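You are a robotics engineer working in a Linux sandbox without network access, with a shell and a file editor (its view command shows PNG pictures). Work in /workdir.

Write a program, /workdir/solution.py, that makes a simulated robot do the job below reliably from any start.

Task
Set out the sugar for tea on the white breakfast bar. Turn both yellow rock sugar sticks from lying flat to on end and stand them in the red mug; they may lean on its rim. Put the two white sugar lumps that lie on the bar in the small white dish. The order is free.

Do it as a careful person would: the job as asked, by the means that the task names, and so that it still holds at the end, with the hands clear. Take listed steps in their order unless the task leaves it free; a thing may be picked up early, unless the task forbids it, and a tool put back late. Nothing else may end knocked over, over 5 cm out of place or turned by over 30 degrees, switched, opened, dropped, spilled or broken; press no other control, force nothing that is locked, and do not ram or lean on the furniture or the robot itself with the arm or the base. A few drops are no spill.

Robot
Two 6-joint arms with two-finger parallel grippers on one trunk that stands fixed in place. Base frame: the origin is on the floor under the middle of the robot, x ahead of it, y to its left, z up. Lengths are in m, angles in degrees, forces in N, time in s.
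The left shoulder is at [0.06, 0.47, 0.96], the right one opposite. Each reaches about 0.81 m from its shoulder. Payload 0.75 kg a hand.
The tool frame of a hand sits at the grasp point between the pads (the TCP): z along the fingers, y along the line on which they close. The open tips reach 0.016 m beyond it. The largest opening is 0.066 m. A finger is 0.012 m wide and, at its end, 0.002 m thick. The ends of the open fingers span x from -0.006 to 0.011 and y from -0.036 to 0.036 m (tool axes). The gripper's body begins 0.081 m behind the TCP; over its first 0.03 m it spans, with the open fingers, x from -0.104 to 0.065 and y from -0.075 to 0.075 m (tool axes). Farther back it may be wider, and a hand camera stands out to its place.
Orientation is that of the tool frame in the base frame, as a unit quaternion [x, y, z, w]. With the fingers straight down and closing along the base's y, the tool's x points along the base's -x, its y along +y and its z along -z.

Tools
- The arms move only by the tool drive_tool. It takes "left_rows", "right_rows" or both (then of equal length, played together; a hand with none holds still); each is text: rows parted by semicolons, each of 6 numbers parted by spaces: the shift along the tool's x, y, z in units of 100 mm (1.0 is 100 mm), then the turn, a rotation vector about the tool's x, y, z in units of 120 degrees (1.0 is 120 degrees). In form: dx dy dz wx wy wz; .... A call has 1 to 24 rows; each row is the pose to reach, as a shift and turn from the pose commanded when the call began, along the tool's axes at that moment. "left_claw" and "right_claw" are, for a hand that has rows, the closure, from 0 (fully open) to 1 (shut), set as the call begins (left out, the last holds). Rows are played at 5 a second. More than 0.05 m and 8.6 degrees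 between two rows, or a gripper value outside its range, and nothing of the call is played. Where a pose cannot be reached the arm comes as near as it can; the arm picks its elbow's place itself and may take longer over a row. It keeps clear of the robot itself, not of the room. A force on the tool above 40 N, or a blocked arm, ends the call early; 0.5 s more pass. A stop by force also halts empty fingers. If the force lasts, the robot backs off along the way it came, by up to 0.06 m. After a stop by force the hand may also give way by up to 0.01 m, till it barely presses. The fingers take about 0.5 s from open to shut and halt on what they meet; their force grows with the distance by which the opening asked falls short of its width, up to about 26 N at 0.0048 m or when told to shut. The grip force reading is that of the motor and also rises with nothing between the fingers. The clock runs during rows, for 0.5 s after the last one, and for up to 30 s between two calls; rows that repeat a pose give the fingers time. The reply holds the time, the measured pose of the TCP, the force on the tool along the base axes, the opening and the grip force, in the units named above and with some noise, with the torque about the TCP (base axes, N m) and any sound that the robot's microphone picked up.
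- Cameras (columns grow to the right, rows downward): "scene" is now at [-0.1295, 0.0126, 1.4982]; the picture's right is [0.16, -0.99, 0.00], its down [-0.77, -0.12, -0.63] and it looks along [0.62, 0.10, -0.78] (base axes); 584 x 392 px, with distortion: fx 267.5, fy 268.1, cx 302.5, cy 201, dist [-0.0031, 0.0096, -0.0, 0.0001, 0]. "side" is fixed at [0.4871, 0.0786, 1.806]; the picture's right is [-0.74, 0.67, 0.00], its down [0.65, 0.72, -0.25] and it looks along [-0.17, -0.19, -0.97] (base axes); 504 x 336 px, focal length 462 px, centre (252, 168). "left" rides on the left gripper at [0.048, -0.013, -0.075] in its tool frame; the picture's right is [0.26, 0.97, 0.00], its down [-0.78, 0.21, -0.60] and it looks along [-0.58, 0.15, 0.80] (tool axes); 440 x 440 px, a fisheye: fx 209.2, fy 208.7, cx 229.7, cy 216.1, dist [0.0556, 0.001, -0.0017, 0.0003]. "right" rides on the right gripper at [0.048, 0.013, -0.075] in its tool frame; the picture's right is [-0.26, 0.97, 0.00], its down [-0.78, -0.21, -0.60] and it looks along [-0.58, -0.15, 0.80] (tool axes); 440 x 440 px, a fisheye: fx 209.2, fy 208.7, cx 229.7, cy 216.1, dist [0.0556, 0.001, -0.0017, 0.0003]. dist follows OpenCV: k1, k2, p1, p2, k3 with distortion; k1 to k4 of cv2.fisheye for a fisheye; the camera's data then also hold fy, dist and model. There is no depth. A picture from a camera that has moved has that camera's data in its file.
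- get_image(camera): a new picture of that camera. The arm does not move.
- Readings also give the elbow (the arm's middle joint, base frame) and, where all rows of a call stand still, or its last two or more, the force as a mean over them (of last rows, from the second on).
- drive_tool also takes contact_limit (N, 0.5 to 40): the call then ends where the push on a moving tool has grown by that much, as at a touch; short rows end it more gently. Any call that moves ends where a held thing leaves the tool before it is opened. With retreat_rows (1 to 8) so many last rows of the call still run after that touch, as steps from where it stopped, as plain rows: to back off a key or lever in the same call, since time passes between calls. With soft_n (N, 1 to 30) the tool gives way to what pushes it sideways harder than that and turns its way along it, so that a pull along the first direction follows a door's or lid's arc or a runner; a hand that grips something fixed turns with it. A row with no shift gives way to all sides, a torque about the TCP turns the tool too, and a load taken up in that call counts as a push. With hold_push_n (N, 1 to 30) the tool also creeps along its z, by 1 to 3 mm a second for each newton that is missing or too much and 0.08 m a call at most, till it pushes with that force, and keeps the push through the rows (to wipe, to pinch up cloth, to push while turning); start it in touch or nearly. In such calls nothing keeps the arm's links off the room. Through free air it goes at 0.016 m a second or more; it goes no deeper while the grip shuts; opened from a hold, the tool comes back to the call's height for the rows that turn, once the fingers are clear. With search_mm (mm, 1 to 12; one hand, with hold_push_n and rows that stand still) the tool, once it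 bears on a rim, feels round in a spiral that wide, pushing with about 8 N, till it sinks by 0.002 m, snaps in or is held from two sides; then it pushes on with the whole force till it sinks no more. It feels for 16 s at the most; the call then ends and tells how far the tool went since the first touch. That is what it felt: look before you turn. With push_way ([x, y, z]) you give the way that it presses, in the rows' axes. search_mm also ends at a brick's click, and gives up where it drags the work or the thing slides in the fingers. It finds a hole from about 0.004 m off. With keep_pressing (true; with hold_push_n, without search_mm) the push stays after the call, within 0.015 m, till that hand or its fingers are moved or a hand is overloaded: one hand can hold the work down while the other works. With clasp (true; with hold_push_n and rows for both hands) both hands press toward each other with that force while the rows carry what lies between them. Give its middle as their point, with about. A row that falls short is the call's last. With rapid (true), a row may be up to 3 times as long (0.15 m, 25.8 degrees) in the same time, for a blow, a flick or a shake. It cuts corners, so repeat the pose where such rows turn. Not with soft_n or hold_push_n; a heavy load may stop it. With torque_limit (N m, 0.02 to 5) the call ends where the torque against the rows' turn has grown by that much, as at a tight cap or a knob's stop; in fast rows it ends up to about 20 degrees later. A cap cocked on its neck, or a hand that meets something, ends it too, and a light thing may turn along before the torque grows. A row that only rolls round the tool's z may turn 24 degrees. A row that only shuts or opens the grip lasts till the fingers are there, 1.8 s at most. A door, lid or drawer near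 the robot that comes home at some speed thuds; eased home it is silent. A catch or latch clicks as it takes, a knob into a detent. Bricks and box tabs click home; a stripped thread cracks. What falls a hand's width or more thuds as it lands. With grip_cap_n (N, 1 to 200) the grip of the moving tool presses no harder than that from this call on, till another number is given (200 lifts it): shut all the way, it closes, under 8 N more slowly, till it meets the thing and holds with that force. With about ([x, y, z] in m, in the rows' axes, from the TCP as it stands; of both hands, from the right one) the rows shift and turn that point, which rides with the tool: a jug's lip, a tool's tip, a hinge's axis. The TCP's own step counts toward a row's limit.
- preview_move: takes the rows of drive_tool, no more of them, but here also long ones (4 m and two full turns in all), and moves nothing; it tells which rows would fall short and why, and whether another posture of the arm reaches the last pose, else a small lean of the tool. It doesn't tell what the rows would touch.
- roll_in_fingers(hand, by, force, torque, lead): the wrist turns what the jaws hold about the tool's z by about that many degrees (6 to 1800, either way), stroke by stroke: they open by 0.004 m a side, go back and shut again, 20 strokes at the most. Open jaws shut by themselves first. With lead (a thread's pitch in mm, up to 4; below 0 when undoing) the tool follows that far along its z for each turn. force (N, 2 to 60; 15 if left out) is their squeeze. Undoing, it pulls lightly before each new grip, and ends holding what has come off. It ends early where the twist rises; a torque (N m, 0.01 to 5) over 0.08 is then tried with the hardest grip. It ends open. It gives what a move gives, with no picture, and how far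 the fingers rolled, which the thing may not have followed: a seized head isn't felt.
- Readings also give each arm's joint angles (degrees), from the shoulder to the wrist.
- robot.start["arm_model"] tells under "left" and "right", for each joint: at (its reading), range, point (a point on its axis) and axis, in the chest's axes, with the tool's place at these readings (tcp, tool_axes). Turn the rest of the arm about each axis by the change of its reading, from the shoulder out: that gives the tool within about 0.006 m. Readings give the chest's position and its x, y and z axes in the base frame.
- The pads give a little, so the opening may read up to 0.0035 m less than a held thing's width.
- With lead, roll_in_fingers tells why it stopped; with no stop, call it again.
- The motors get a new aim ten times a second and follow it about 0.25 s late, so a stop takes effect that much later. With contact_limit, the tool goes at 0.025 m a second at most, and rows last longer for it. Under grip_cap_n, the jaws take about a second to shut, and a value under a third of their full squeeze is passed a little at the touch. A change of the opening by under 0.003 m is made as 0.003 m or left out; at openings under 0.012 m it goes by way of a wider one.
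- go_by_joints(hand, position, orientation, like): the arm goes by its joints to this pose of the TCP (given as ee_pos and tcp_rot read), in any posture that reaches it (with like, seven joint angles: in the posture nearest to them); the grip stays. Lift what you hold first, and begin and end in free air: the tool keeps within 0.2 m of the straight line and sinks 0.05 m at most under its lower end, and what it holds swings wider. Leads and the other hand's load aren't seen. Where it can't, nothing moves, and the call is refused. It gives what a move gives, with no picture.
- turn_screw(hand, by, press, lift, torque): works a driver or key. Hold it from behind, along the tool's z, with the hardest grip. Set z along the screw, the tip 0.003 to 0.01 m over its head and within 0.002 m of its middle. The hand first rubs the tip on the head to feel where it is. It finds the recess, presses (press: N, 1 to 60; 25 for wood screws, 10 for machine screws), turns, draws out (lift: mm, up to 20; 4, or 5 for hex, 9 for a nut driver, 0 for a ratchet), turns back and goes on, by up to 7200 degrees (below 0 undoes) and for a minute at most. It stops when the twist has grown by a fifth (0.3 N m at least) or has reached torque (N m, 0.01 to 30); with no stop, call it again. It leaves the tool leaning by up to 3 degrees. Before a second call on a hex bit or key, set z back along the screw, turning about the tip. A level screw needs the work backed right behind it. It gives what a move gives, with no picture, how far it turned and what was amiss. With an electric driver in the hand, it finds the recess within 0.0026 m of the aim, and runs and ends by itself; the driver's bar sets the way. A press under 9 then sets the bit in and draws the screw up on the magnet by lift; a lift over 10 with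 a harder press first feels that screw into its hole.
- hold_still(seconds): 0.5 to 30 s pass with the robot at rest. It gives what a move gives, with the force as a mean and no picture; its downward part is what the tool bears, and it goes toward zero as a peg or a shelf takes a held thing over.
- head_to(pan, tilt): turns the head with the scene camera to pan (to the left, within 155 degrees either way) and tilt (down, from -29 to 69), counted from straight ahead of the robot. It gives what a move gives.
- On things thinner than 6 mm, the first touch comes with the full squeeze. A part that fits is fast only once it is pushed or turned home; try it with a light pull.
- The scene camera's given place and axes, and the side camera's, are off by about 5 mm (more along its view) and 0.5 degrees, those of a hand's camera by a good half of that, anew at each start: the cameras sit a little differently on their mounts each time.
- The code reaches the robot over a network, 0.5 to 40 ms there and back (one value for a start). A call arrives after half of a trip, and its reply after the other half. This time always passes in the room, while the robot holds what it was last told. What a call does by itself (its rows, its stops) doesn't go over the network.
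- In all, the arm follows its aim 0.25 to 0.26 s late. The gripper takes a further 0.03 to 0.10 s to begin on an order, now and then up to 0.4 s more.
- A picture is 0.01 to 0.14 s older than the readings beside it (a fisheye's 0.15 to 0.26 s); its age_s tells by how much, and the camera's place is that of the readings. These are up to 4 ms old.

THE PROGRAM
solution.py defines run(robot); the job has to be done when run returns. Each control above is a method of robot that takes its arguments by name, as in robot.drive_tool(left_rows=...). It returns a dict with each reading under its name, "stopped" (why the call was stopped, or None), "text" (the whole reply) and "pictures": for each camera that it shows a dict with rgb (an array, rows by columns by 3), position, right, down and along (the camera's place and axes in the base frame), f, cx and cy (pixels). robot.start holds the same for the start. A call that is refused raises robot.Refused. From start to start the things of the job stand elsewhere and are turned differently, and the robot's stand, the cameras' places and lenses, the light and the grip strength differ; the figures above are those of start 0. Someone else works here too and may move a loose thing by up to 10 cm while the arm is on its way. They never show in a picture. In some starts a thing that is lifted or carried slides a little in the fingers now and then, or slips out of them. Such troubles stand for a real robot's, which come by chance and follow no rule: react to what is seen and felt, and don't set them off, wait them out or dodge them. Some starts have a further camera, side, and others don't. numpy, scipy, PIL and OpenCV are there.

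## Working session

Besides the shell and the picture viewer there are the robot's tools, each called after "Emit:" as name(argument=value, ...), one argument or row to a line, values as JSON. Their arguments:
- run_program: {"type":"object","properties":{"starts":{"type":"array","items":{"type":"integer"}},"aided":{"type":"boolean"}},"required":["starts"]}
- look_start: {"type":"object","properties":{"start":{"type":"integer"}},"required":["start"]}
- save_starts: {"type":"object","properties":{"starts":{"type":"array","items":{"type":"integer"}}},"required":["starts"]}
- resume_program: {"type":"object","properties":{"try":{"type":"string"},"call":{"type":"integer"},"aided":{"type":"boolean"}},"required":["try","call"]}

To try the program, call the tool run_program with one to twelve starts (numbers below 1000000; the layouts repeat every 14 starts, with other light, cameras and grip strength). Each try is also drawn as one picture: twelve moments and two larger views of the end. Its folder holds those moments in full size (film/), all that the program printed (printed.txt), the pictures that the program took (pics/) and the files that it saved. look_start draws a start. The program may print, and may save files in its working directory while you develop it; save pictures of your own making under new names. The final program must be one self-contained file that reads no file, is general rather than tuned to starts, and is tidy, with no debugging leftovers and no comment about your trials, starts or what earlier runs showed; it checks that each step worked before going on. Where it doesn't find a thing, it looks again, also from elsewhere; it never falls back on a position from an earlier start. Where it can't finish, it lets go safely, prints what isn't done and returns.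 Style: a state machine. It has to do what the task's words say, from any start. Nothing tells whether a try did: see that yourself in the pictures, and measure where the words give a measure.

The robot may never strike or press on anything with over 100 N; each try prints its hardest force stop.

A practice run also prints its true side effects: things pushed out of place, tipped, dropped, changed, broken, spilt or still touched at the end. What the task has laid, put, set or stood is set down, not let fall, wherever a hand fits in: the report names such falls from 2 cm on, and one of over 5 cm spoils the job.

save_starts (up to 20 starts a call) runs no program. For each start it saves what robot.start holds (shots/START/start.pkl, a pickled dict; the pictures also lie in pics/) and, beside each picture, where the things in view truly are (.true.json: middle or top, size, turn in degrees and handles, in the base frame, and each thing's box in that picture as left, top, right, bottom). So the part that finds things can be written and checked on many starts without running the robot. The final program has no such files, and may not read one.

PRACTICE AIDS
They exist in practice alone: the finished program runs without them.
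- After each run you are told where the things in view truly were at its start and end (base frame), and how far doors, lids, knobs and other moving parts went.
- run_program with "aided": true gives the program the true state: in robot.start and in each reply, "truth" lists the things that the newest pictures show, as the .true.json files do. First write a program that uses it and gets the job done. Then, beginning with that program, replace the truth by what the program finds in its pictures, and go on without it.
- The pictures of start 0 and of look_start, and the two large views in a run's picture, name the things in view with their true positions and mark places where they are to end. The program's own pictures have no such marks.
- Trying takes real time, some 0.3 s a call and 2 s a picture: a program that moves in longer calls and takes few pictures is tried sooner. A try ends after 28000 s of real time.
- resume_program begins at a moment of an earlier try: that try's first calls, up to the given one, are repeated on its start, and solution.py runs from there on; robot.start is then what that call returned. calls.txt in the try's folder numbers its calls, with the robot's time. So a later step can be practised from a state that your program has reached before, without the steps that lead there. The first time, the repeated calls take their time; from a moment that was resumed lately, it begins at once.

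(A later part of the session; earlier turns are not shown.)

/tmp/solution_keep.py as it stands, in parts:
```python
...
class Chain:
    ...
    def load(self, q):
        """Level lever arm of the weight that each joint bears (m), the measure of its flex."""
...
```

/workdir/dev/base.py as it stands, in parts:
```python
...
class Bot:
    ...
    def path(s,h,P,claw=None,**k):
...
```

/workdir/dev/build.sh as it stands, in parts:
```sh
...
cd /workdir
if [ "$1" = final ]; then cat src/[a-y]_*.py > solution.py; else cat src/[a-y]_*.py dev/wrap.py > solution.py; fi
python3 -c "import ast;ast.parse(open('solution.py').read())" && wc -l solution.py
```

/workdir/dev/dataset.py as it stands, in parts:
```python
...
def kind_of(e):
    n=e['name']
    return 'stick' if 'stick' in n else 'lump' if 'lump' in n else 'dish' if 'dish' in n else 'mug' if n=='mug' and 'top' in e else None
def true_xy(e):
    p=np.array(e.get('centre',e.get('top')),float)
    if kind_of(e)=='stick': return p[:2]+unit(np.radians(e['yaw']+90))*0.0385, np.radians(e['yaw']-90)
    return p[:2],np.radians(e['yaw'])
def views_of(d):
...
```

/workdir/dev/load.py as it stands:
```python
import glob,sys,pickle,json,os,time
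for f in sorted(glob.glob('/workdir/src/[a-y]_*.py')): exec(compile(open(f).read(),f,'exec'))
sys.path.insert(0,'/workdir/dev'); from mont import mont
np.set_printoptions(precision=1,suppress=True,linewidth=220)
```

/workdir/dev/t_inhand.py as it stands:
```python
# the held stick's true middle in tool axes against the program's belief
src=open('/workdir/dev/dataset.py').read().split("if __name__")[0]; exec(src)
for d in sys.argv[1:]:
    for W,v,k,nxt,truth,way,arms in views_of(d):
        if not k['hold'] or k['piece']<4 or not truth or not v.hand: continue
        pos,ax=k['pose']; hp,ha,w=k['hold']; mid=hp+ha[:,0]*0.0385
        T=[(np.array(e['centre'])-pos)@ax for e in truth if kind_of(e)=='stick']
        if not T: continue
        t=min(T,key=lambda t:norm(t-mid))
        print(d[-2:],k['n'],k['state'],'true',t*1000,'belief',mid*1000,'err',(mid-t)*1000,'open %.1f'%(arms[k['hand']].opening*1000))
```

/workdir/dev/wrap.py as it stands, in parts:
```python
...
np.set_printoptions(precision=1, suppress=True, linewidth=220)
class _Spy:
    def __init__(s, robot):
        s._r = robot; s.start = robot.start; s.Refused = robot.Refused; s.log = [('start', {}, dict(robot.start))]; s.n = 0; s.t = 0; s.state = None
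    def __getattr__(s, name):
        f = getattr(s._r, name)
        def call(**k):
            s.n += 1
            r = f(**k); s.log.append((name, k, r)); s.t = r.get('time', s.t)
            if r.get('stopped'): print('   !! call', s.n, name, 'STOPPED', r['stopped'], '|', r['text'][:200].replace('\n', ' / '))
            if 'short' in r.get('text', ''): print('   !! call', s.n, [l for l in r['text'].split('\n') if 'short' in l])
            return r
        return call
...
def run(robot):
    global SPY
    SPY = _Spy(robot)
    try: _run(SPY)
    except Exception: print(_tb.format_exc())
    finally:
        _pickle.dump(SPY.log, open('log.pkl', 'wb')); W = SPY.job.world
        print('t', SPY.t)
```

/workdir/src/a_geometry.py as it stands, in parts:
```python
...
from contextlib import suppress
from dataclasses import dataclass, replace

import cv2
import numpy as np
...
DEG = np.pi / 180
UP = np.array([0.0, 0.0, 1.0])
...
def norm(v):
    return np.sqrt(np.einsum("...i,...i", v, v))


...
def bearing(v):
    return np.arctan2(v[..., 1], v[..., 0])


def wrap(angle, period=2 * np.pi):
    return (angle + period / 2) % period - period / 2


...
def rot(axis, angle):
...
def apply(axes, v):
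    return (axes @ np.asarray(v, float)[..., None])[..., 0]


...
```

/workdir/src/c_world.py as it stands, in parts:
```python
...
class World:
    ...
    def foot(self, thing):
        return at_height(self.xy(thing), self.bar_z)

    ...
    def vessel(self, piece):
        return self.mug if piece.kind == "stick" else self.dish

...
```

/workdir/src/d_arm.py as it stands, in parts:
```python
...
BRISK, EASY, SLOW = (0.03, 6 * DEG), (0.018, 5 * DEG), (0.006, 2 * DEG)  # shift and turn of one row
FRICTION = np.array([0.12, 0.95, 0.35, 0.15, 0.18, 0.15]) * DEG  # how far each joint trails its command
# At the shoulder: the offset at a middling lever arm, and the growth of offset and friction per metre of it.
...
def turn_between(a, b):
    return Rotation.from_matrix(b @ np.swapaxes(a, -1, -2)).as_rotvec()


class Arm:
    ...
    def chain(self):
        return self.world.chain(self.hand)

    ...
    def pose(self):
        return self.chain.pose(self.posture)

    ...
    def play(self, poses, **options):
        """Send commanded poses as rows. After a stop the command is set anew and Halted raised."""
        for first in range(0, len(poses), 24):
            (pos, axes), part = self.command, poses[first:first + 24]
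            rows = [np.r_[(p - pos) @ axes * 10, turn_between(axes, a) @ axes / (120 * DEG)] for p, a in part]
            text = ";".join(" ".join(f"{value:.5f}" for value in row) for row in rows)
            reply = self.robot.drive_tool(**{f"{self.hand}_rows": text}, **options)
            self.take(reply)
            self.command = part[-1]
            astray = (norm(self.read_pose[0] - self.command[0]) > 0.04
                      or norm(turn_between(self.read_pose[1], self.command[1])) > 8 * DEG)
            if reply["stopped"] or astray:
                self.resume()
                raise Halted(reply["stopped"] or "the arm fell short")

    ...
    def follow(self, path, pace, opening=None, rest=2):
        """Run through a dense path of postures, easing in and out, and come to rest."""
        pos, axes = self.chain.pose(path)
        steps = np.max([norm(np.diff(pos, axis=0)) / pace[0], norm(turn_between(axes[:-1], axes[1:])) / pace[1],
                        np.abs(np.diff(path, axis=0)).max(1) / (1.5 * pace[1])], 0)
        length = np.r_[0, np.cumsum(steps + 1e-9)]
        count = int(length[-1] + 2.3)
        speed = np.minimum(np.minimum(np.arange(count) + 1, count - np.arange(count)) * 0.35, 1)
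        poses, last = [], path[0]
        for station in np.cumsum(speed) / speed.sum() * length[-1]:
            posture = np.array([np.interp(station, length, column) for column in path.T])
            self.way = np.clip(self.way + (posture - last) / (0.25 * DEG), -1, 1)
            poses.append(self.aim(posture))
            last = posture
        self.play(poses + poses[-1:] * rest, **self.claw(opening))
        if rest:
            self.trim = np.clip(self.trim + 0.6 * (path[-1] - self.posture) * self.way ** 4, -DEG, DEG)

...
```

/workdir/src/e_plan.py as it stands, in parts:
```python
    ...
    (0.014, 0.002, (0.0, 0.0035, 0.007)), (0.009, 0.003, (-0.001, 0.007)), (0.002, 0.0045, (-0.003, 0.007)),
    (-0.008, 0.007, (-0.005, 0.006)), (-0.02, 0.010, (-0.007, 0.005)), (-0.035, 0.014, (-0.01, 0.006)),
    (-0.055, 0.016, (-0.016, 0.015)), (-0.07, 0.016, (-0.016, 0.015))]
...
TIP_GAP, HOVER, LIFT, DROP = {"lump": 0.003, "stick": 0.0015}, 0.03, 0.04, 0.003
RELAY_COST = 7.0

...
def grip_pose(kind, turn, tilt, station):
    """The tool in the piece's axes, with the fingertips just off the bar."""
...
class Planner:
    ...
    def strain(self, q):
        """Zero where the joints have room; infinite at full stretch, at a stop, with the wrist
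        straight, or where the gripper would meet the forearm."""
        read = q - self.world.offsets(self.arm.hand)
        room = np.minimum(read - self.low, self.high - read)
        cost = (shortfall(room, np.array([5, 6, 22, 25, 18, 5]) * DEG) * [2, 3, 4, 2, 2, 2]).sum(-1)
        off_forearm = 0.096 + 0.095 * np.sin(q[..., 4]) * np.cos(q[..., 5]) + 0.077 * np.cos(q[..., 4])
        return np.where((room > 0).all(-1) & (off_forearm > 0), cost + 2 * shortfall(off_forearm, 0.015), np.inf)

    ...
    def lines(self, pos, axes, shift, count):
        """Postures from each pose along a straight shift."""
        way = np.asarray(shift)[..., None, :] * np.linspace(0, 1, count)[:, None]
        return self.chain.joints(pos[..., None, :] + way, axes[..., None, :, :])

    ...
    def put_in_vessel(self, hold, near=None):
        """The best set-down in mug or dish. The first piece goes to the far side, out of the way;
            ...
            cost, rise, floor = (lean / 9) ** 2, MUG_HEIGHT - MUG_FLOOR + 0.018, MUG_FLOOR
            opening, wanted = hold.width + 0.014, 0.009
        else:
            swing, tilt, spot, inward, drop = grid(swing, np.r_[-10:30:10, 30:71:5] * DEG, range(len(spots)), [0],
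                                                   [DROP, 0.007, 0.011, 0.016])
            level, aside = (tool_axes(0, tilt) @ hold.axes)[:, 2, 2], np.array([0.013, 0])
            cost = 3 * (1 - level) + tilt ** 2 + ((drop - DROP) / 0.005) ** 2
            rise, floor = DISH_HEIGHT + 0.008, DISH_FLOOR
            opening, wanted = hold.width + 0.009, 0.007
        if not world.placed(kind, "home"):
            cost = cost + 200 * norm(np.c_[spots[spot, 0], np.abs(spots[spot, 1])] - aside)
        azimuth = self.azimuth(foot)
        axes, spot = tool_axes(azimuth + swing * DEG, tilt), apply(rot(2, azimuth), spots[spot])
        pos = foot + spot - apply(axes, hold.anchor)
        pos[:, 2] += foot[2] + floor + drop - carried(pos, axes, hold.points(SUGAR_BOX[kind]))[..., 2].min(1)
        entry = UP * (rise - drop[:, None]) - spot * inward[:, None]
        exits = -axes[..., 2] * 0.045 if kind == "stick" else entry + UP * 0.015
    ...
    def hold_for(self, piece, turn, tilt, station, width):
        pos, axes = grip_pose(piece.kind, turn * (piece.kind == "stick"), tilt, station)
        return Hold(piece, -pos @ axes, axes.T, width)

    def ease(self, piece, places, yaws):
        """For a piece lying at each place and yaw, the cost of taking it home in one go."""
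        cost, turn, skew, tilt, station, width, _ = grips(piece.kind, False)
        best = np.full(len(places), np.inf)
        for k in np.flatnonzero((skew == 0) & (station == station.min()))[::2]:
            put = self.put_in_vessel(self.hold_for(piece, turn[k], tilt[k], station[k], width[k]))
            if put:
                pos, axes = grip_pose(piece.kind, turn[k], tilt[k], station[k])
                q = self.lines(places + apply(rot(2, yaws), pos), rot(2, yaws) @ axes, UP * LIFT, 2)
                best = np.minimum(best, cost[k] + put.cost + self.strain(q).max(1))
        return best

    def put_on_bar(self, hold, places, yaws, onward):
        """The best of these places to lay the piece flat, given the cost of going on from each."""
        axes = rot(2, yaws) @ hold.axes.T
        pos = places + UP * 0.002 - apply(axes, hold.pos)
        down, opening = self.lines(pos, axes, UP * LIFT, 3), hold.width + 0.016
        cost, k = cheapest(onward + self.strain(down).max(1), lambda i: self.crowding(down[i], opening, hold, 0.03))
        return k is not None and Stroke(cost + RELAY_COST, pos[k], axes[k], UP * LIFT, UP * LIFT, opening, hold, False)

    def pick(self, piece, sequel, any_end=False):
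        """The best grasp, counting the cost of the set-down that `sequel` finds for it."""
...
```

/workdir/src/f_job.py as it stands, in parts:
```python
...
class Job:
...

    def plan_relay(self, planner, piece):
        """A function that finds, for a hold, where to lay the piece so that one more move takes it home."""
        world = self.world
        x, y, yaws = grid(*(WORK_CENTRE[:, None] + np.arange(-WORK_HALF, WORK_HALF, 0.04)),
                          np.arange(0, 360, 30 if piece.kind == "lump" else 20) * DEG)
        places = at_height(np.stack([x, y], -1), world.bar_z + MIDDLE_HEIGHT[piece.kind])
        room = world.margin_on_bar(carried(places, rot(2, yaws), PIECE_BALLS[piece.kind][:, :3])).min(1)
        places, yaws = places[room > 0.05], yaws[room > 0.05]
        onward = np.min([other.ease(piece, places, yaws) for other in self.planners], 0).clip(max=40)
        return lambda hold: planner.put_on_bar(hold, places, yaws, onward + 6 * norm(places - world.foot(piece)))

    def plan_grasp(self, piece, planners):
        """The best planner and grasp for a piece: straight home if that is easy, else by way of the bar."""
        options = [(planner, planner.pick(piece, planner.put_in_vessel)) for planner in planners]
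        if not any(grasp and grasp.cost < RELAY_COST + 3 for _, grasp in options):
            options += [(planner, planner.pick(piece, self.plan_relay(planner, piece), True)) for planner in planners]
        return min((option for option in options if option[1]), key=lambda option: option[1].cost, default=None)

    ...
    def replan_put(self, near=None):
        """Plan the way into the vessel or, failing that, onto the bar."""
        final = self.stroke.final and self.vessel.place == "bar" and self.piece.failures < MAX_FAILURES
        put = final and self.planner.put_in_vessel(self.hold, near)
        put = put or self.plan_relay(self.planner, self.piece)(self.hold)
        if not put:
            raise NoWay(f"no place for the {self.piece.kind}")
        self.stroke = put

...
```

View /tmp/m.png

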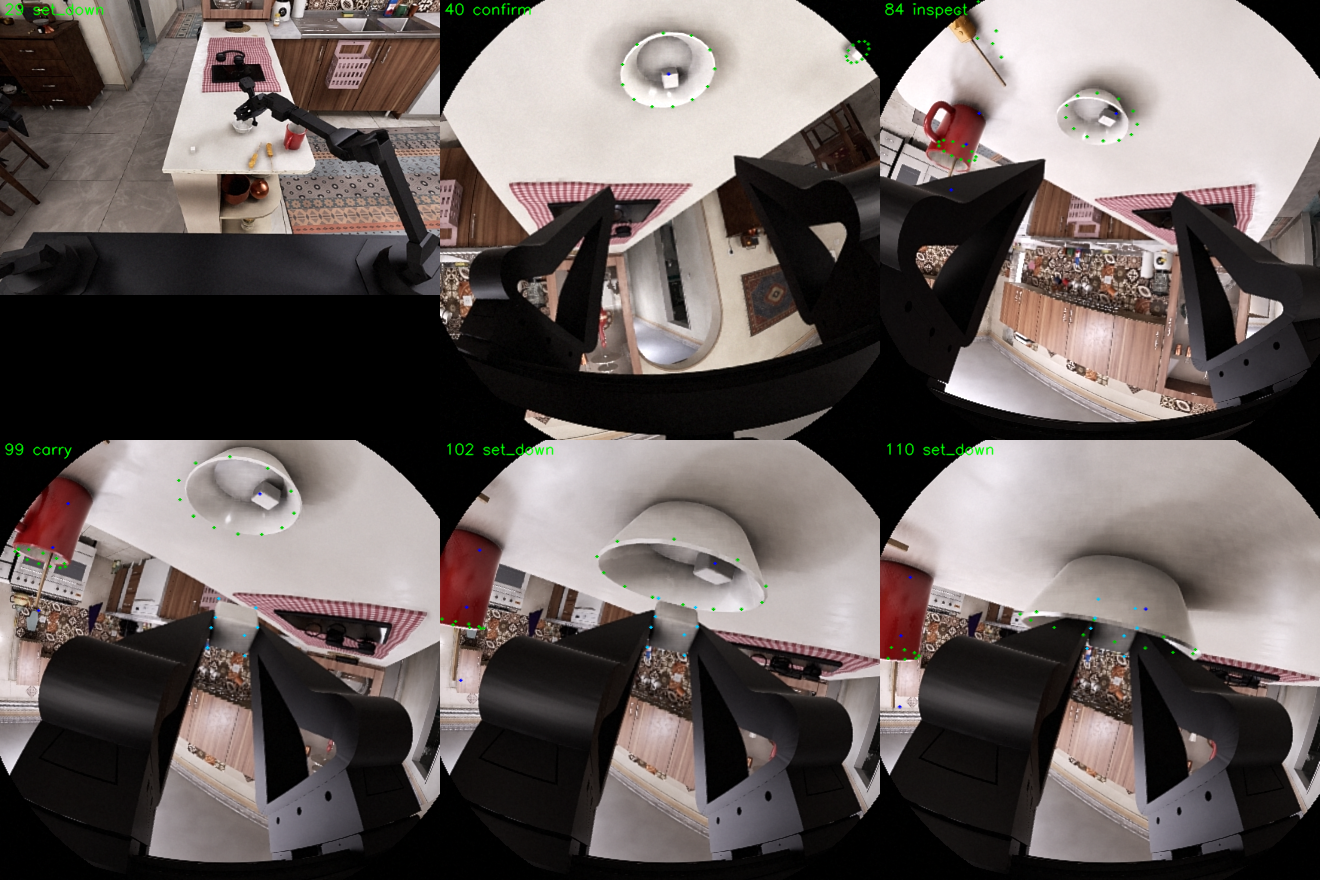

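```bash
cd /workdir && cat > /tmp/t.py <<'E'
import pickle,sys,numpy as np
for d in sys.argv[1:]:
    log=pickle.load(open(d+'/log.pkl','rb'))
    for h in('left','right'):
        R=np.array([(r[h+'_joint angles'][3],np.linalg.norm(r[h+'_contact_force'])) for n,k,r in log if n=='drive_tool' and h+'_rows' in k])
        if len(R)<8: continue
        print(d[5:],h.ljust(5),' '.join('%4.0f'%R[m,1].max() if (m:=(R[:,0]>=a)&(R[:,0]<b)).any() else '   -' for a,b in zip([20,30,35,40,45,50,55,60,70,80,100],[30,35,40,45,50,55,60,70,80,100,180])))
E
echo "elbow from             20   30   35   40   45   50   55   60   70   80  100"; python3 /tmp/t.py runs/011* runs/013* runs/014*
```

```text
elbow from             20   30   35   40   45   50   55   60   70   80  100
011_start0 left     -    -    -   29   16   23   23   19   19    -   12
011_start0 right    -    -    4   23   28   15   23   22    -   16   16
011_start1 left     -    -   32   33   33   31   18   24    -   22   16
011_start1 right    -    -   34   33   32   28   28   27   25   21   15
011_start2 left     -    -    -    -   32   31   28    -    -   20   14
011_start2 right    -    -    -   31   31   32   27   21   22   20   14
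011_start3 left     -    -    -   13   28   29   24   26    -    -    9
011_start3 right    -    -    -   30   28   26   26   22    7   17   15
011_start4 right    -    -    -   30    9   28   24   24   20   20   15
011_start5 right    -    -    -   28   17   28   21   24   21   16   15
013_start6 left     -    -    -    -   30    -   29    -    -   19   14
013_start6 right    -    -   27   28   28   24   24   21   18   18   15
013_start7 left     -    -    -   30   28   31   26   26   20   17   12
013_start7 right    -    -    -   30   29   28   20   24   20   19   16
014_start10 left    37   39   39   34   31    -    -   25    -    -   15
014_start10 right    -    -   15   31   34   12   18   26   23   17   16
014_start11 left     -    -    -   30   29   11   28   21    -    -   11
014_start11 right    -    -    -   10   32   29   21   27   23   17   17
014_start12 left     -    -   32   31   26   30   28   25    -   17   10
014_start12 right    -   33   36   29   33   24    9   26   17   13   11
014_start13 left     -    -    -   20   30   30   21   20   20    -   12
014_start13 right    -    -    -    8   30   26   24   24   16   19   15
014_start8 right    -    -    -    -   30   29   26    -   19   19   15
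014_start9 left     -    -   29   27   17    8   27   26    7    -   10
014_start9 right    -    -   36   19   28   25   15    -   23   14   12
```

```bash
cd /workdir && cat > dev/t_put.py <<'E'
# where the program believed it had let go, against where the piece then truly was (vessel axes: out, left)
src=open('/workdir/dev/dataset.py').read().split("if __name__")[0]; exec(src)
for d in sys.argv[1:]:
    was=None; out=[]
    for W,v,k,nxt,truth,way,arms in views_of(d):
        if k['state']=='confirm' and was and was['state']=='set_down' and truth:
            i=was['piece']; t=W.things[i]; kind=t.kind; ves=W.vessel(t)
            V=[true_xy(e)[0] for e in truth if kind_of(e)==ves.kind]; P=[np.array(e['centre']) for e in truth if kind_of(e)==kind and e['centre'][2]>0.904]
            if V and P:
                r=(t.rest if kind=='lump' else t.rest[0])[:2]; p=min(P,key=lambda p:norm(p[:2]-V[0]-r)); ax=was['pose'][1]
                R=rot(2,bearing(ax[:2,2]) if norm(ax[:2,2])>.1 else 0)[:2,:2]
                out.append('%s plan %s err %s'%(kind[0],(r@R*1000).round().astype(int),((p[:2]-V[0]-r)@R*1000).round().astype(int)))
        was=k
    print(d[5:],' | '.join(out))
E
OMP_NUM_THREADS=1 python3 dev/t_put.py runs/013* runs/014*; OMP_NUM_THREADS=1 python3 dev/t_inhand.py runs/014_start9 runs/014_start12 runs/014_start11 | awk 'NR%1==0' | cut -c1-120
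```

```text
013_start6 l plan [14  0] err [5 0] | s plan [ -4 -11] err [ 5 -1] | s plan [-22   1] err [ 3 -1]
013_start7 l plan [12  0] err [6 1] | l plan [-12   0] err [1 1] | s plan [  6 -11] err [-1  2] | s plan [-17   0] err [-4  0]
014_start10 l plan [14  0] err [4 1] | s plan [  8 -11] err [-3  2] | s plan [-16  -5] err [-1  0]
014_start11 l plan [14  0] err [2 0] | l plan [  4 -13] err [-1  0] | s plan [  7 -12] err [-2  0] | s plan [-13  -2] err [0 0]
014_start12 l plan [15  0] err [3 1] | l plan [-13  -1] err [3 0] | s plan [11 -6] err [-7  1] | s plan [-15   7] err [0 1]
014_start13 l plan [13  0] err [3 0] | l plan [-14   0] err [1 0] | s plan [-5 12] err [ 0 -1] | s plan [-12   5] err [-5 -1]
014_start8 l plan [13  0] err [4 1] | l plan [-12   0] err [3 0] | s plan [13  0] err [-1  0] | s plan [-11  -8] err [-4  1]
014_start9 l plan [13  1] err [6 0] | l plan [-13   1] err [3 1] | s plan [  3 -12] err [-9  1] | s plan [ 4 18] err [-10   1]
t9 87 grasp true [35.   2.  15.8] belief [32.6  0.  15.5] err [-2.5 -2.  -0.3] open 1.9
t9 90 carry true [31.6 -0.2 15. ] belief [31.9  0.  18.5] err [0.3 0.2 3.5] open 1.9
t9 93 set_down true [32.1 -1.5 16.8] belief [32.2  0.  17. ] err [0.2 1.5 0.3] open 1.9
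t9 106 set_down true [33.3 -1.5 16.6] belief [32.2  0.  17. ] err [-1.   1.5  0.4] open 1.9
t9 107 set_down true [33.3 -1.5 16.6] belief [32.2  0.  17. ] err [-1.   1.5  0.4] open 1.9
t9 126 grasp true [32.7 -1.8 20.6] belief [31.2  0.  21.2] err [-1.5  1.8  0.6] open 1.9
t9 130 carry true [28.1  0.4 21.3] belief [31.2  0.  21.2] err [ 3.2 -0.4 -0.1] open 1.9
t9 133 set_down true [27.1  0.1 22.1] belief [30.4  0.  23.1] err [ 3.4 -0.1  1.1] open 1.9
t9 143 set_down true [27.9  0.5 22.2] belief [30.4  0.  23.1] err [ 2.6 -0.5  0.9] open 1.9
t9 144 set_down true [27.9  0.5 22.2] belief [30.4  0.  23.1] err [ 2.6 -0.5  0.9] open 1.9
12 99 grasp true [34.   1.5 23.1] belief [30.2  0.  23.9] err [-3.8 -1.5  0.8] open 2.0
12 117 grasp true [34.   1.4 23.9] belief [30.2  0.  23.9] err [-3.8 -1.4 -0. ] open 2.0
12 121 carry true [25.1 -1.4 25.6] belief [30.2  0.  23.9] err [ 5.1  1.4 -1.7] open 2.0
12 124 set_down true [24.7 -2.1 25.7] belief [28.2  0.  27.6] err [3.4 2.1 1.9] open 2.0
12 137 set_down true [24.8 -3.4 26.6] belief [28.2  0.  27.6] err [3.3 3.4 1. ] open 2.0
12 138 set_down true [24.8 -3.4 26.6] belief [28.2  0.  27.6] err [3.3 3.4 1. ] open 2.0
12 157 grasp true [30.7  2.9 26.2] belief [29.   0.  26.4] err [-1.6 -2.9  0.2] open 2.0
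12 161 carry true [22.4 -1.9 24.4] belief [27.9  0.  28.2] err [5.5 1.9 3.8] open 2.0
12 164 set_down true [23.3 -2.1 24.9] belief [27.3  0.  29.1] err [3.9 2.1 4.2] open 2.0
12 172 carry true [25.3 -1.9 26. ] belief [27.3  0.  29.1] err [2.  1.9 3.1] open 2.0
12 175 set_down true [25.1 -1.9 26.1] belief [27.3  0.  29.1] err [2.2 1.9 3. ] open 2.0
12 187 set_down true [26.4 -2.3 29.1] belief [28.2  0.  27.8] err [ 1.8  2.3 -1.3] open 2.0
12 188 set_down true [26.4 -2.3 29.1] belief [28.2  0.  27.8] err [ 1.8  2.3 -1.3] open 2.0
11 87 grasp true [27.5 -0.  24.9] belief [29.   0.  26.4] err [1.5 0.  1.5] open 2.0
11 90 carry true [26.3  2.1 25.2] belief [29.   0.  26.4] err [ 2.8 -2.1  1.2] open 2.0
11 93 set_down true [24.8  2.4 26.2] belief [29.   0.  26.4] err [ 4.3 -2.4  0.2] open 2.0
11 103 set_down true [25.6  0.5 25.8] belief [26.4  0.  24.9] err [ 0.9 -0.5 -0.9] open 2.0
11 104 set_down true [25.6  0.5 25.8] belief [26.4  0.  24.9] err [ 0.9 -0.5 -0.9] open 2.0
11 123 grasp true [29.6 -3.  26.9] belief [29.   0.  26.4] err [-0.5  3.  -0.4] open 2.0
11 127 carry true [25.3  2.8 26.9] belief [29.   0.  26.4] err [ 3.8 -2.8 -0.5] open 2.0
11 130 set_down true [27.1  3.2 26.6] belief [27.3  0.  29.1] err [ 0.2 -3.2  2.5] open 2.0
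11 143 set_down true [26.3  2.8 26.7] belief [28.2  0.  27.8] err [ 1.9 -2.8  1. ] open 2.0
11 144 set_down true [26.3  2.8 26.7] belief [28.2  0.  27.8] err [ 1.9 -2.8  1. ] open 2.0
```

```bash
cd /workdir && python3 - <<'E'
def sub(p,a,b):
    s=open(p).read(); assert s.count(a)==1,(p,a,s.count(a)); open(p,'w').write(s.replace(a,b))
p='src/d_arm.py'
sub(p,"self.command[0]) > 0.04","self.command[0]) > 0.06")
sub(p,"""        pos, axes = self.chain.pose(path)
        steps = np.max([norm(np.diff(pos, axis=0)) / pace[0], norm(turn_between(axes[:-1], axes[1:])) / pace[1],
                        np.abs(np.diff(path, axis=0)).max(1) / (1.5 * pace[1])], 0)
""","""        (pos, axes), turns = self.chain.pose(path), np.abs(np.diff(path, axis=0))
        steps = np.max([norm(np.diff(pos, axis=0)) / pace[0], norm(turn_between(axes[:-1], axes[1:])) / pace[1],
                        turns.max(1) / (1.5 * pace[1]), turns[:, 2] / np.interp(path[1:, 2], *ELBOW_PACE)], 0)
""")
sub(p,"""FRICTION = np""","""ELBOW_PACE = np.array([[38, 48, 65], [1.3, 3.5, 9]]) * DEG  # near full stretch, haste reads as force
FRICTION = np""")
p='src/e_plan.py'
sub(p,"np.array([5, 6, 22, 25, 18, 5]) * DEG) * [2, 3, 4, 2, 2, 2]","np.array([5, 6, 24, 25, 18, 5]) * DEG) * [2, 3, 8, 2, 2, 2]")
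sub(p,"RELAY_COST = 7.0","RELAY_COST = 5.0")
sub(p,"(-0.008, 0.007, (-0.005, 0.006)), (-0.02, 0.010, (-0.007, 0.005)), (-0.035, 0.014, (-0.01, 0.006)),","(-0.008, 0.007, (-0.005, 0.008)), (-0.02, 0.010, (-0.007, 0.008)), (-0.035, 0.014, (-0.01, 0.008)),")
sub(p,"opening, wanted = hold.width + 0.009, 0.007","opening, wanted = hold.width + 0.008, 0.008")
sub(p,"""        best = np.full(len(places), np.inf)
        for k in np.flatnonzero((skew == 0) & (station == station.min()))[::2]:
            put = self.put_in_vessel(self.hold_for(piece, turn[k], tilt[k], station[k], width[k]))
            if put:
                pos, axes = grip_pose(piece.kind, turn[k], tilt[k], station[k])
                q = self.lines(places + apply(rot(2, yaws), pos), rot(2, yaws) @ axes, UP * LIFT, 2)
                best = np.minimum(best, cost[k] + put.cost + self.strain(q).max(1))
        return best
""","""        best, puts = np.full(len(places), np.inf), {}
        for k in np.flatnonzero((skew == 0) & (station == station.min()))[::2]:
            if tilt[k] not in puts:
                puts[tilt[k]] = self.put_in_vessel(self.hold_for(piece, turn[k], tilt[k], station[k], width[k]))
            if puts[tilt[k]]:
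                pos, axes = grip_pose(piece.kind, turn[k], tilt[k], station[k])
                q = self.lines(places + apply(rot(2, yaws), pos), rot(2, yaws) @ axes, UP * LIFT, 2)
                best = np.minimum(best, cost[k] + puts[tilt[k]].cost + self.strain(q).max(1))
        return best
""")
p='src/f_job.py'
sub(p,'''    def plan_relay(self, planner, piece):
        """A function that finds, for a hold, where to lay the piece so that one more move takes it home."""
''','''    def relays(self, piece):
        """Places and yaws at which the piece could be laid on the bar, and the cost of going on from each."""
''')
sub(p,"""        return lambda hold: planner.put_on_bar(hold, places, yaws, onward + 6 * norm(places - world.foot(piece)))
""","""        return places, yaws, onward + 6 * norm(places - world.foot(piece))
""")
sub(p,"""            options += [(planner, planner.pick(piece, self.plan_relay(planner, piece), True)) for planner in planners]
""","""            relays = self.relays(piece)
            options += [(planner, planner.pick(piece, partial(planner.put_on_bar, *relays), True)) for planner in planners]
""")
sub(p,"put = put or self.plan_relay(self.planner, self.piece)(self.hold)","put = put or self.planner.put_on_bar(*self.relays(self.piece), self.hold)")
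sub('src/e_plan.py',"def put_on_bar(self, hold, places, yaws, onward):","def put_on_bar(self, places, yaws, onward, hold):")
sub('src/a_geometry.py',"from dataclasses import dataclass, replace\n","from dataclasses import dataclass, replace\nfrom functools import partial\n")
s=open('dev/wrap.py').read()
s=s.replace("class _Spy:","""import builtins as _b
_T=[]
def print(*a):
    _T.append(' '.join(map(str,a)))
    if str(a[0]).startswith(('Done','Not done','Traceback')) or ': ' in str(a[0])[:12]: _b.print(_T[-1][:1500 if str(a[0]).startswith('Trace') else 60])
class _Spy:""",1).replace("        print('t', SPY.t)","        print('t', SPY.t); open('trace.txt','w').write('\\n'.join(_T)+'\\n')").replace("r['text'][:200].replace('\\n', ' / ')","''")
open('dev/wrap.py','w').write(s)
E
dev/build.sh; export OMP_NUM_THREADS=1; (python3 dev/t_plan2.py 1 2 3 4 > /tmp/a.txt 2>&1 &  python3 dev/t_plan2.py 10 12 7 6 > /tmp/b.txt 2>&1; wait); cat /tmp/a.txt /tmp/b.txt | cut -c1-170
```

```text
2007 solution.py
start 1 mug [ 67.5 -13.2] dish [69.7  8.7]
   lump [45.3 14.1] 79 left True cost 8.3 (put 7.8) pick tilt 20 q [44, 23, 88, -14, 53, 40] | put tilt 55 q [31, 58, 37, 0, 30, 0] 3.9s
   lump [47.5  6. ] 172 left True cost 9.8 (put 9.3) pick tilt 20 q [49, 39, 61, -14, 65, 45] | put tilt 50 q [31, 51, 45, 0, 33, 0] 5.0s
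   stick [ 53.5 -13.1] -178 right True cost 1.9 (put 1.4) pick tilt 25 q [47, 25, 87, -22, 52, -124] | put tilt 65 q [23, 40, 61, 52, 24, -59] 3.4s
   stick [46.6 -2.5] 4 right False cost 11.1 (put 9.2) pick tilt 25 q [54, 43, 56, -21, 66, 56] | put tilt 25 q [58, 37, 65, -25, 82, 103] 4.6s
   stick [40. -8.] -40 right True cost 3.9 (put 3.7) pick tilt 30 q [30, 45, 54, 28, 92, 68] | put tilt 60 q [35, 36, 65, -43, 27, 50] 5.2s
start 2 mug [ 62.3 -14.5] dish [58.3  4.8]
   lump [ 52.8 -14. ] -124 right True cost 6.2 (put 5.7) pick tilt 20 q [32, 34, 70, 9, 58, -27] | put tilt 55 q [45, 55, 42, 0, 28, 0] 0.9s
   lump [39.  11.5] 122 left True cost 4.7 (put 4.6) pick tilt 10 q [46, 23, 87, 2, 60, -13] | put tilt 45 q [32, 48, 50, 34, 49, -52] 2.6s
   stick [ 47.8 -19.4] 81 right True cost 4.0 (put 1.8) pick tilt  0 q [39, 44, 49, 0, 86, -42] | put tilt 90 q [48, 50, 60, -98, 70, 111] 0.9s
   stick [ 41.7 -11.5] -196 right True cost 4.0 (put 3.7) pick tilt 35 q [67, 24, 93, -39, 64, -79] | put tilt 55 q [23, 27, 77, 39, 29, -48] 6.9s
start 3 mug [ 59.4 -22. ] dish [57.3  4.8]
   lump [43.9  7.3] -174 left True cost 1.1 (put 0.9) pick tilt 10 q [44, 37, 63, 7, 72, -42] | put tilt 40 q [39, 43, 58, 0, 39, 0] 0.7s
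   lump [46.   0.5] -82 left True cost 4.1 (put 2.8) pick tilt 20 q [45, 46, 48, 13, 70, -39] | put tilt 30 q [39, 44, 53, 0, 53, 0] 1.7s
   stick [ 46.9 -26.5] 69 right False cost 7.0 (put 6.7) pick tilt 10 q [28, 26, 82, 7, 65, -44] | put tilt 10 q [35, 32, 72, 10, 76, -88] 5.7s
   stick [ 48. -20.] 120 right True cost 1.4 (put 1.3) pick tilt 30 q [52, 42, 60, -28, 90, -65] | put tilt 60 q [13, 23, 87, 66, 40, -85] 2.7s
   stick [ 38.5 -15.5] -82 right True cost 4.0 (put 3.8) pick tilt 30 q [22, 12, 110, 36, 56, 84] | put tilt 60 q [38, 19, 93, -69, 39, 89] 4.0s
start 4 mug [ 59.5 -33. ] dish [ 52.6 -13.3]
   lump [ 27.1 -10.9] 41 right True cost 0.3 (put 0.3) pick tilt  0 q [60, 17, 96, 0, 67, 19] | put tilt 20 q [36, 36, 65, 0, 59, 0] 0.8s
   lump [30.4 -2. ] -9 right True cost 0.6 (put 0.5) pick tilt  0 q [62, 35, 66, 0, 79, -19] | put tilt 10 q [36, 38, 60, 0, 72, 0] 1.3s
   stick [ 38.6 -26. ] -16 right True cost 3.5 (put 1.8) pick tilt  0 q [26, 20, 91, 0, 69, 42] | put tilt 90 q [-7, 33, 92, 101, 75, -127] 1.1s
   stick [ 31.6 -18.2] 88 right True cost 3.8 (put 3.8) pick tilt 25 q [60, 37, 67, -12, 98, -28] | put tilt 65 q [30, 14, 104, -83, 41, 105] 5.3s
start 10 mug [ 51.8 -25.6] dish [61.5 -6.3]
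   lump [51.1 -4.8] 71 right True cost 2.4 (put 1.4) pick tilt 30 q [38, 39, 63, 20, 53, -42] | put tilt 45 q [36, 46, 54, 0, 35, 0] 0.7s
   lump [47.7 13.4] 8 left False cost 10.3 (put 10.1) pick tilt 10 q [36, 34, 68, 8, 71, -48] | put tilt 10 q [53, 35, 65, -4, 70, 24] 4.6s
   lump [40.  4.] -30 right True cost 4.4 (put 3.9) pick tilt 20 q [56, 42, 55, 2, 63, -5] | put tilt 35 q [36, 46, 49, 0, 50, 0] 2.2s
   stick [ 47.8 -16. ] -180 right True cost 1.7 (put 1.3) pick tilt 30 q [52, 15, 106, -34, 46, -107] | put tilt 60 q [10, 9, 108, 75, 40, -97] 3.4s
   stick [41.9 -9.3] -21 right True cost 6.5 (put 4.2) pick tilt  0 q [40, 44, 49, 0, 86, 61] | put tilt 90 q [50, 24, 109, -100, 79, 134] 2.2s
start 12 mug [63.7 -1.1] dish [58.7 12.7]
   lump [50. 15.] -64 left True cost 0.6 (put 0.5) pick tilt 10 q [34, 35, 66, 5, 70, -31] | put tilt 30 q [33, 41, 58, 0, 51, 0] 0.2s
   lump [38.2 17.5] -106 left True cost 1.2 (put 1.1) pick tilt  0 q [42, 20, 91, 0, 69, 26] | put tilt 20 q [33, 43, 52, 0, 66, 0] 0.6s
   stick [48.2 -4.9] -185 right True cost 2.1 (put 1.8) pick tilt 25 q [59, 34, 71, -25, 65, -107] | put tilt 70 q [32, 46, 53, 60, 23, -65] 5.2s
   stick [44.1  9.1] -144 left True cost 4.7 (put 4.4) pick tilt 25 q [62, 41, 60, -25, 84, -78] | put tilt 70 q [35, 43, 58, 63, 21, -69] 8.5s
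start 7 mug [ 51. -26.] dish [52.9  1.6]
   lump [41.5 11. ] -163 left True cost 0.8 (put 0.7) pick tilt 10 q [44, 27, 80, 5, 64, -31] | put tilt 35 q [44, 44, 55, 0, 46, 0] 0.5s
   lump [46.5 11.4] -115 left True cost 2.6 (put 2.5) pick tilt  0 q [41, 42, 54, 0, 84, 16] | put tilt 30 q [44, 41, 58, 0, 51, 0] 1.6s
   stick [ 48.7 -17.8] -186 right True cost 1.6 (put 1.3) pick tilt 30 q [51, 16, 104, -34, 48, -103] | put tilt 60 q [39, 7, 111, -76, 38, 98] 2.9s
   stick [ 50.6 -11.7] 15 right False cost 10.0 (put 9.2) pick tilt 10 q [40, 41, 56, -4, 74, 26] | put tilt 10 q [39, 37, 63, 10, 82, -103] 4.7s
   stick [ 44. -12.] 140 right True cost 4.0 (put 3.8) pick tilt 30 q [62, 39, 66, -29, 84, -72] | put tilt 60 q [11, 3, 116, 77, 38, -100] 6.1s
start 6 mug [ 52.3 -33.4] dish [47.  -0.4]
   lump [ 37.8 -17.5] 141 right True cost 0.6 (put 0.5) pick tilt 10 q [42, 14, 101, 2, 55, -10] | put tilt 30 q [49, 39, 62, 0, 49, 0] 0.3s
   lump [38.7 -0.8] -1 right True cost 1.5 (put 1.0) pick tilt 10 q [58, 43, 52, -9, 80, 60] | put tilt 20 q [49, 41, 56, 0, 64, 0] 0.9s
   stick [ 31.9 -25.6] -25 right True cost 3.5 (put 1.8) pick tilt  0 q [30, 9, 108, 0, 63, 55] | put tilt 90 q [-9, 24, 109, 100, 80, -134] 1.2s
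   stick [43.7 -8.5] -26 right True cost 9.4 (put 5.3) pick tilt  5 q [40, 46, 46, -5, 86, 67] | put tilt 95 q [44, 25, 113, -103, 85, 138] 5.0s
```

```bash
cd /workdir && ls && cat dev/build.sh && wc -l src/*.py && cat dev/wrap.py
```

```text
dev
old
pics
runs
shots
solution.py
src
start0
#!/bin/sh
cd /workdir
if [ "$1" = final ]; then cat src/[a-y]_*.py > solution.py; else cat src/[a-y]_*.py dev/wrap.py > solution.py; fi
python3 -c "import ast;ast.parse(open('solution.py').read())" && wc -l solution.py
  167 src/a_geometry.py
  487 src/b_vision.py
  359 src/c_world.py
  133 src/d_arm.py
  435 src/e_plan.py
  363 src/f_job.py
 1944 total


# ---- development only
import pickle as _pickle, time as _time, traceback as _tb, copy as _copy
np.set_printoptions(precision=1, suppress=True, linewidth=220)
import builtins as _b
_T=[]
def print(*a):
    _T.append(' '.join(map(str,a)))
    if str(a[0]).startswith(('Done','Not done','Traceback')) or ': ' in str(a[0])[:12]: _b.print(_T[-1][:1500 if str(a[0]).startswith('Trace') else 60])
class _Spy:
    def __init__(s, robot):
        s._r = robot; s.start = robot.start; s.Refused = robot.Refused; s.log = [('start', {}, dict(robot.start))]; s.n = 0; s.t = 0; s.state = None
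    def __getattr__(s, name):
        f = getattr(s._r, name)
        def call(**k):
            s.n += 1
            r = f(**k); s.log.append((name, k, r)); s.t = r.get('time', s.t)
            if r.get('stopped'): print('   !! call', s.n, name, 'STOPPED', r['stopped'], '|', '')
            if 'short' in r.get('text', ''): print('   !! call', s.n, [l for l in r['text'].split('\n') if 'short' in l])
            return r
        return call
def _trace(cls, name, before=None, after=None):
    f = getattr(cls, name)
    def g(self, *a, **k):
        t0 = _time.process_time(); c = before(self, *a, **k) if before else None
        r = f(self, *a, **k)
        if after: after(self, r, c, _time.process_time() - t0, *a, **k)
        return r
    g.__name__ = name; setattr(cls, name, g)
def _enter(name):
    def f(job):
        SPY.state = name; SPY.job = job
        if name not in ('survey', 'choose', 'carry', 'grasp', 'set_down', 'begin'): print('[%d t=%.0f] %s' % (SPY.n, SPY.t, name), job.planner.arm.hand if job.planner else '', job.world.things.index(job.piece) if job.piece else '')
    return f
for _n in 'begin survey search choose inspect grasp carry set_down confirm review recover let_down'.split():
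    if hasattr(Job, _n): _trace(Job, _n, _enter(_n))
def _obs(W, r, c, dt, v):
    if v.hand or r[1]: print(' %d %s %s' % (SPY.n, SPY.state[:4], (v.hand or 'head')[0]), ''.join(t.kind[0] if t in r[0] else '?' if t.place == 'bar' and W.in_view(v, t) else '-' if t.place == 'bar' else t.place[0].upper() for t in W.things),
          '%.1f' % (norm(v.pos - c) * 1000), [(t.kind, (W.xy(t) * 1000).round().astype(int).tolist()) for t in r[1]] or '')
_trace(World, 'observe', lambda W, v: v.pos.copy(), _obs)
_trace(Hold, 'refit', lambda h, *a: (h.pos, h.axes), lambda h, r, c, dt, *a: norm(h.pos - c[0]) > 1e-6 and print('   refit', (h.pos - c[0]) * 1000, '%.0f' % (turn_between(c[1], h.axes)[1] / DEG)))
_trace(World, 'contents', None, lambda W, r, c, dt, v, t: print('   holds', [(np.ravel(x[::2, :2] if x.ndim > 1 else x[:2]) * 1000).round().astype(int).tolist() for x in r]))
LAG = []
_trace(Arm, 'glide', None, lambda a, r, c, dt, pos, axes, pace: LAG.append((a.pose[0] - pos) * 1000))
def _tv(job, v, c, dt, head=False):
    SPY.log.append(('note', dict(n=SPY.n, state=SPY.state, hand=job.planner.arm.hand if job.planner else None, pose=job.planner and job.arm.pose, cam=(v.pos, v.axes), x=job.world.x.copy(),
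        things=[(t.place, t.rest) for t in job.world.things], piece=job.piece and job.world.things.index(job.piece), hold=job.hold and (job.hold.pos, job.hold.axes, job.hold.width)), None))
_trace(Job, 'take_view', None, _tv)
def _desc(job, r, c, dt, st, *a):
    print(' %d down c%.1f %s tilt %.0f left %s lag %s side %.0f' % (SPY.n, st.cost, '' if st.final else 'RELAY', np.arccos(-st.axes[2, 2]) / DEG, (job.arm.pose[0] - st.pos) * 1000, np.array(LAG)[:, 2].round().astype(int), norm(np.array(LAG)[:, :2]).max()))
    job.take_view()
_trace(Job, 'descend', lambda *a: LAG.clear(), _desc)
_trace(Job, 'plan_grasp', None, lambda job, r, c, dt, piece, pl: len(pl) > 1 and print(' plan', job.world.things.index(piece), r and (r[0].arm.hand, round(float(r[1].cost), 1), r[1].final), '%.1fs' % dt))
_run = run
def run(robot):
    global SPY
    SPY = _Spy(robot)
    try: _run(SPY)
    except Exception: print(_tb.format_exc())
    finally:
        _pickle.dump(SPY.log, open('log.pkl', 'wb')); W = SPY.job.world
        print('t', SPY.t); open('trace.txt','w').write('\n'.join(_T)+'\n')
```

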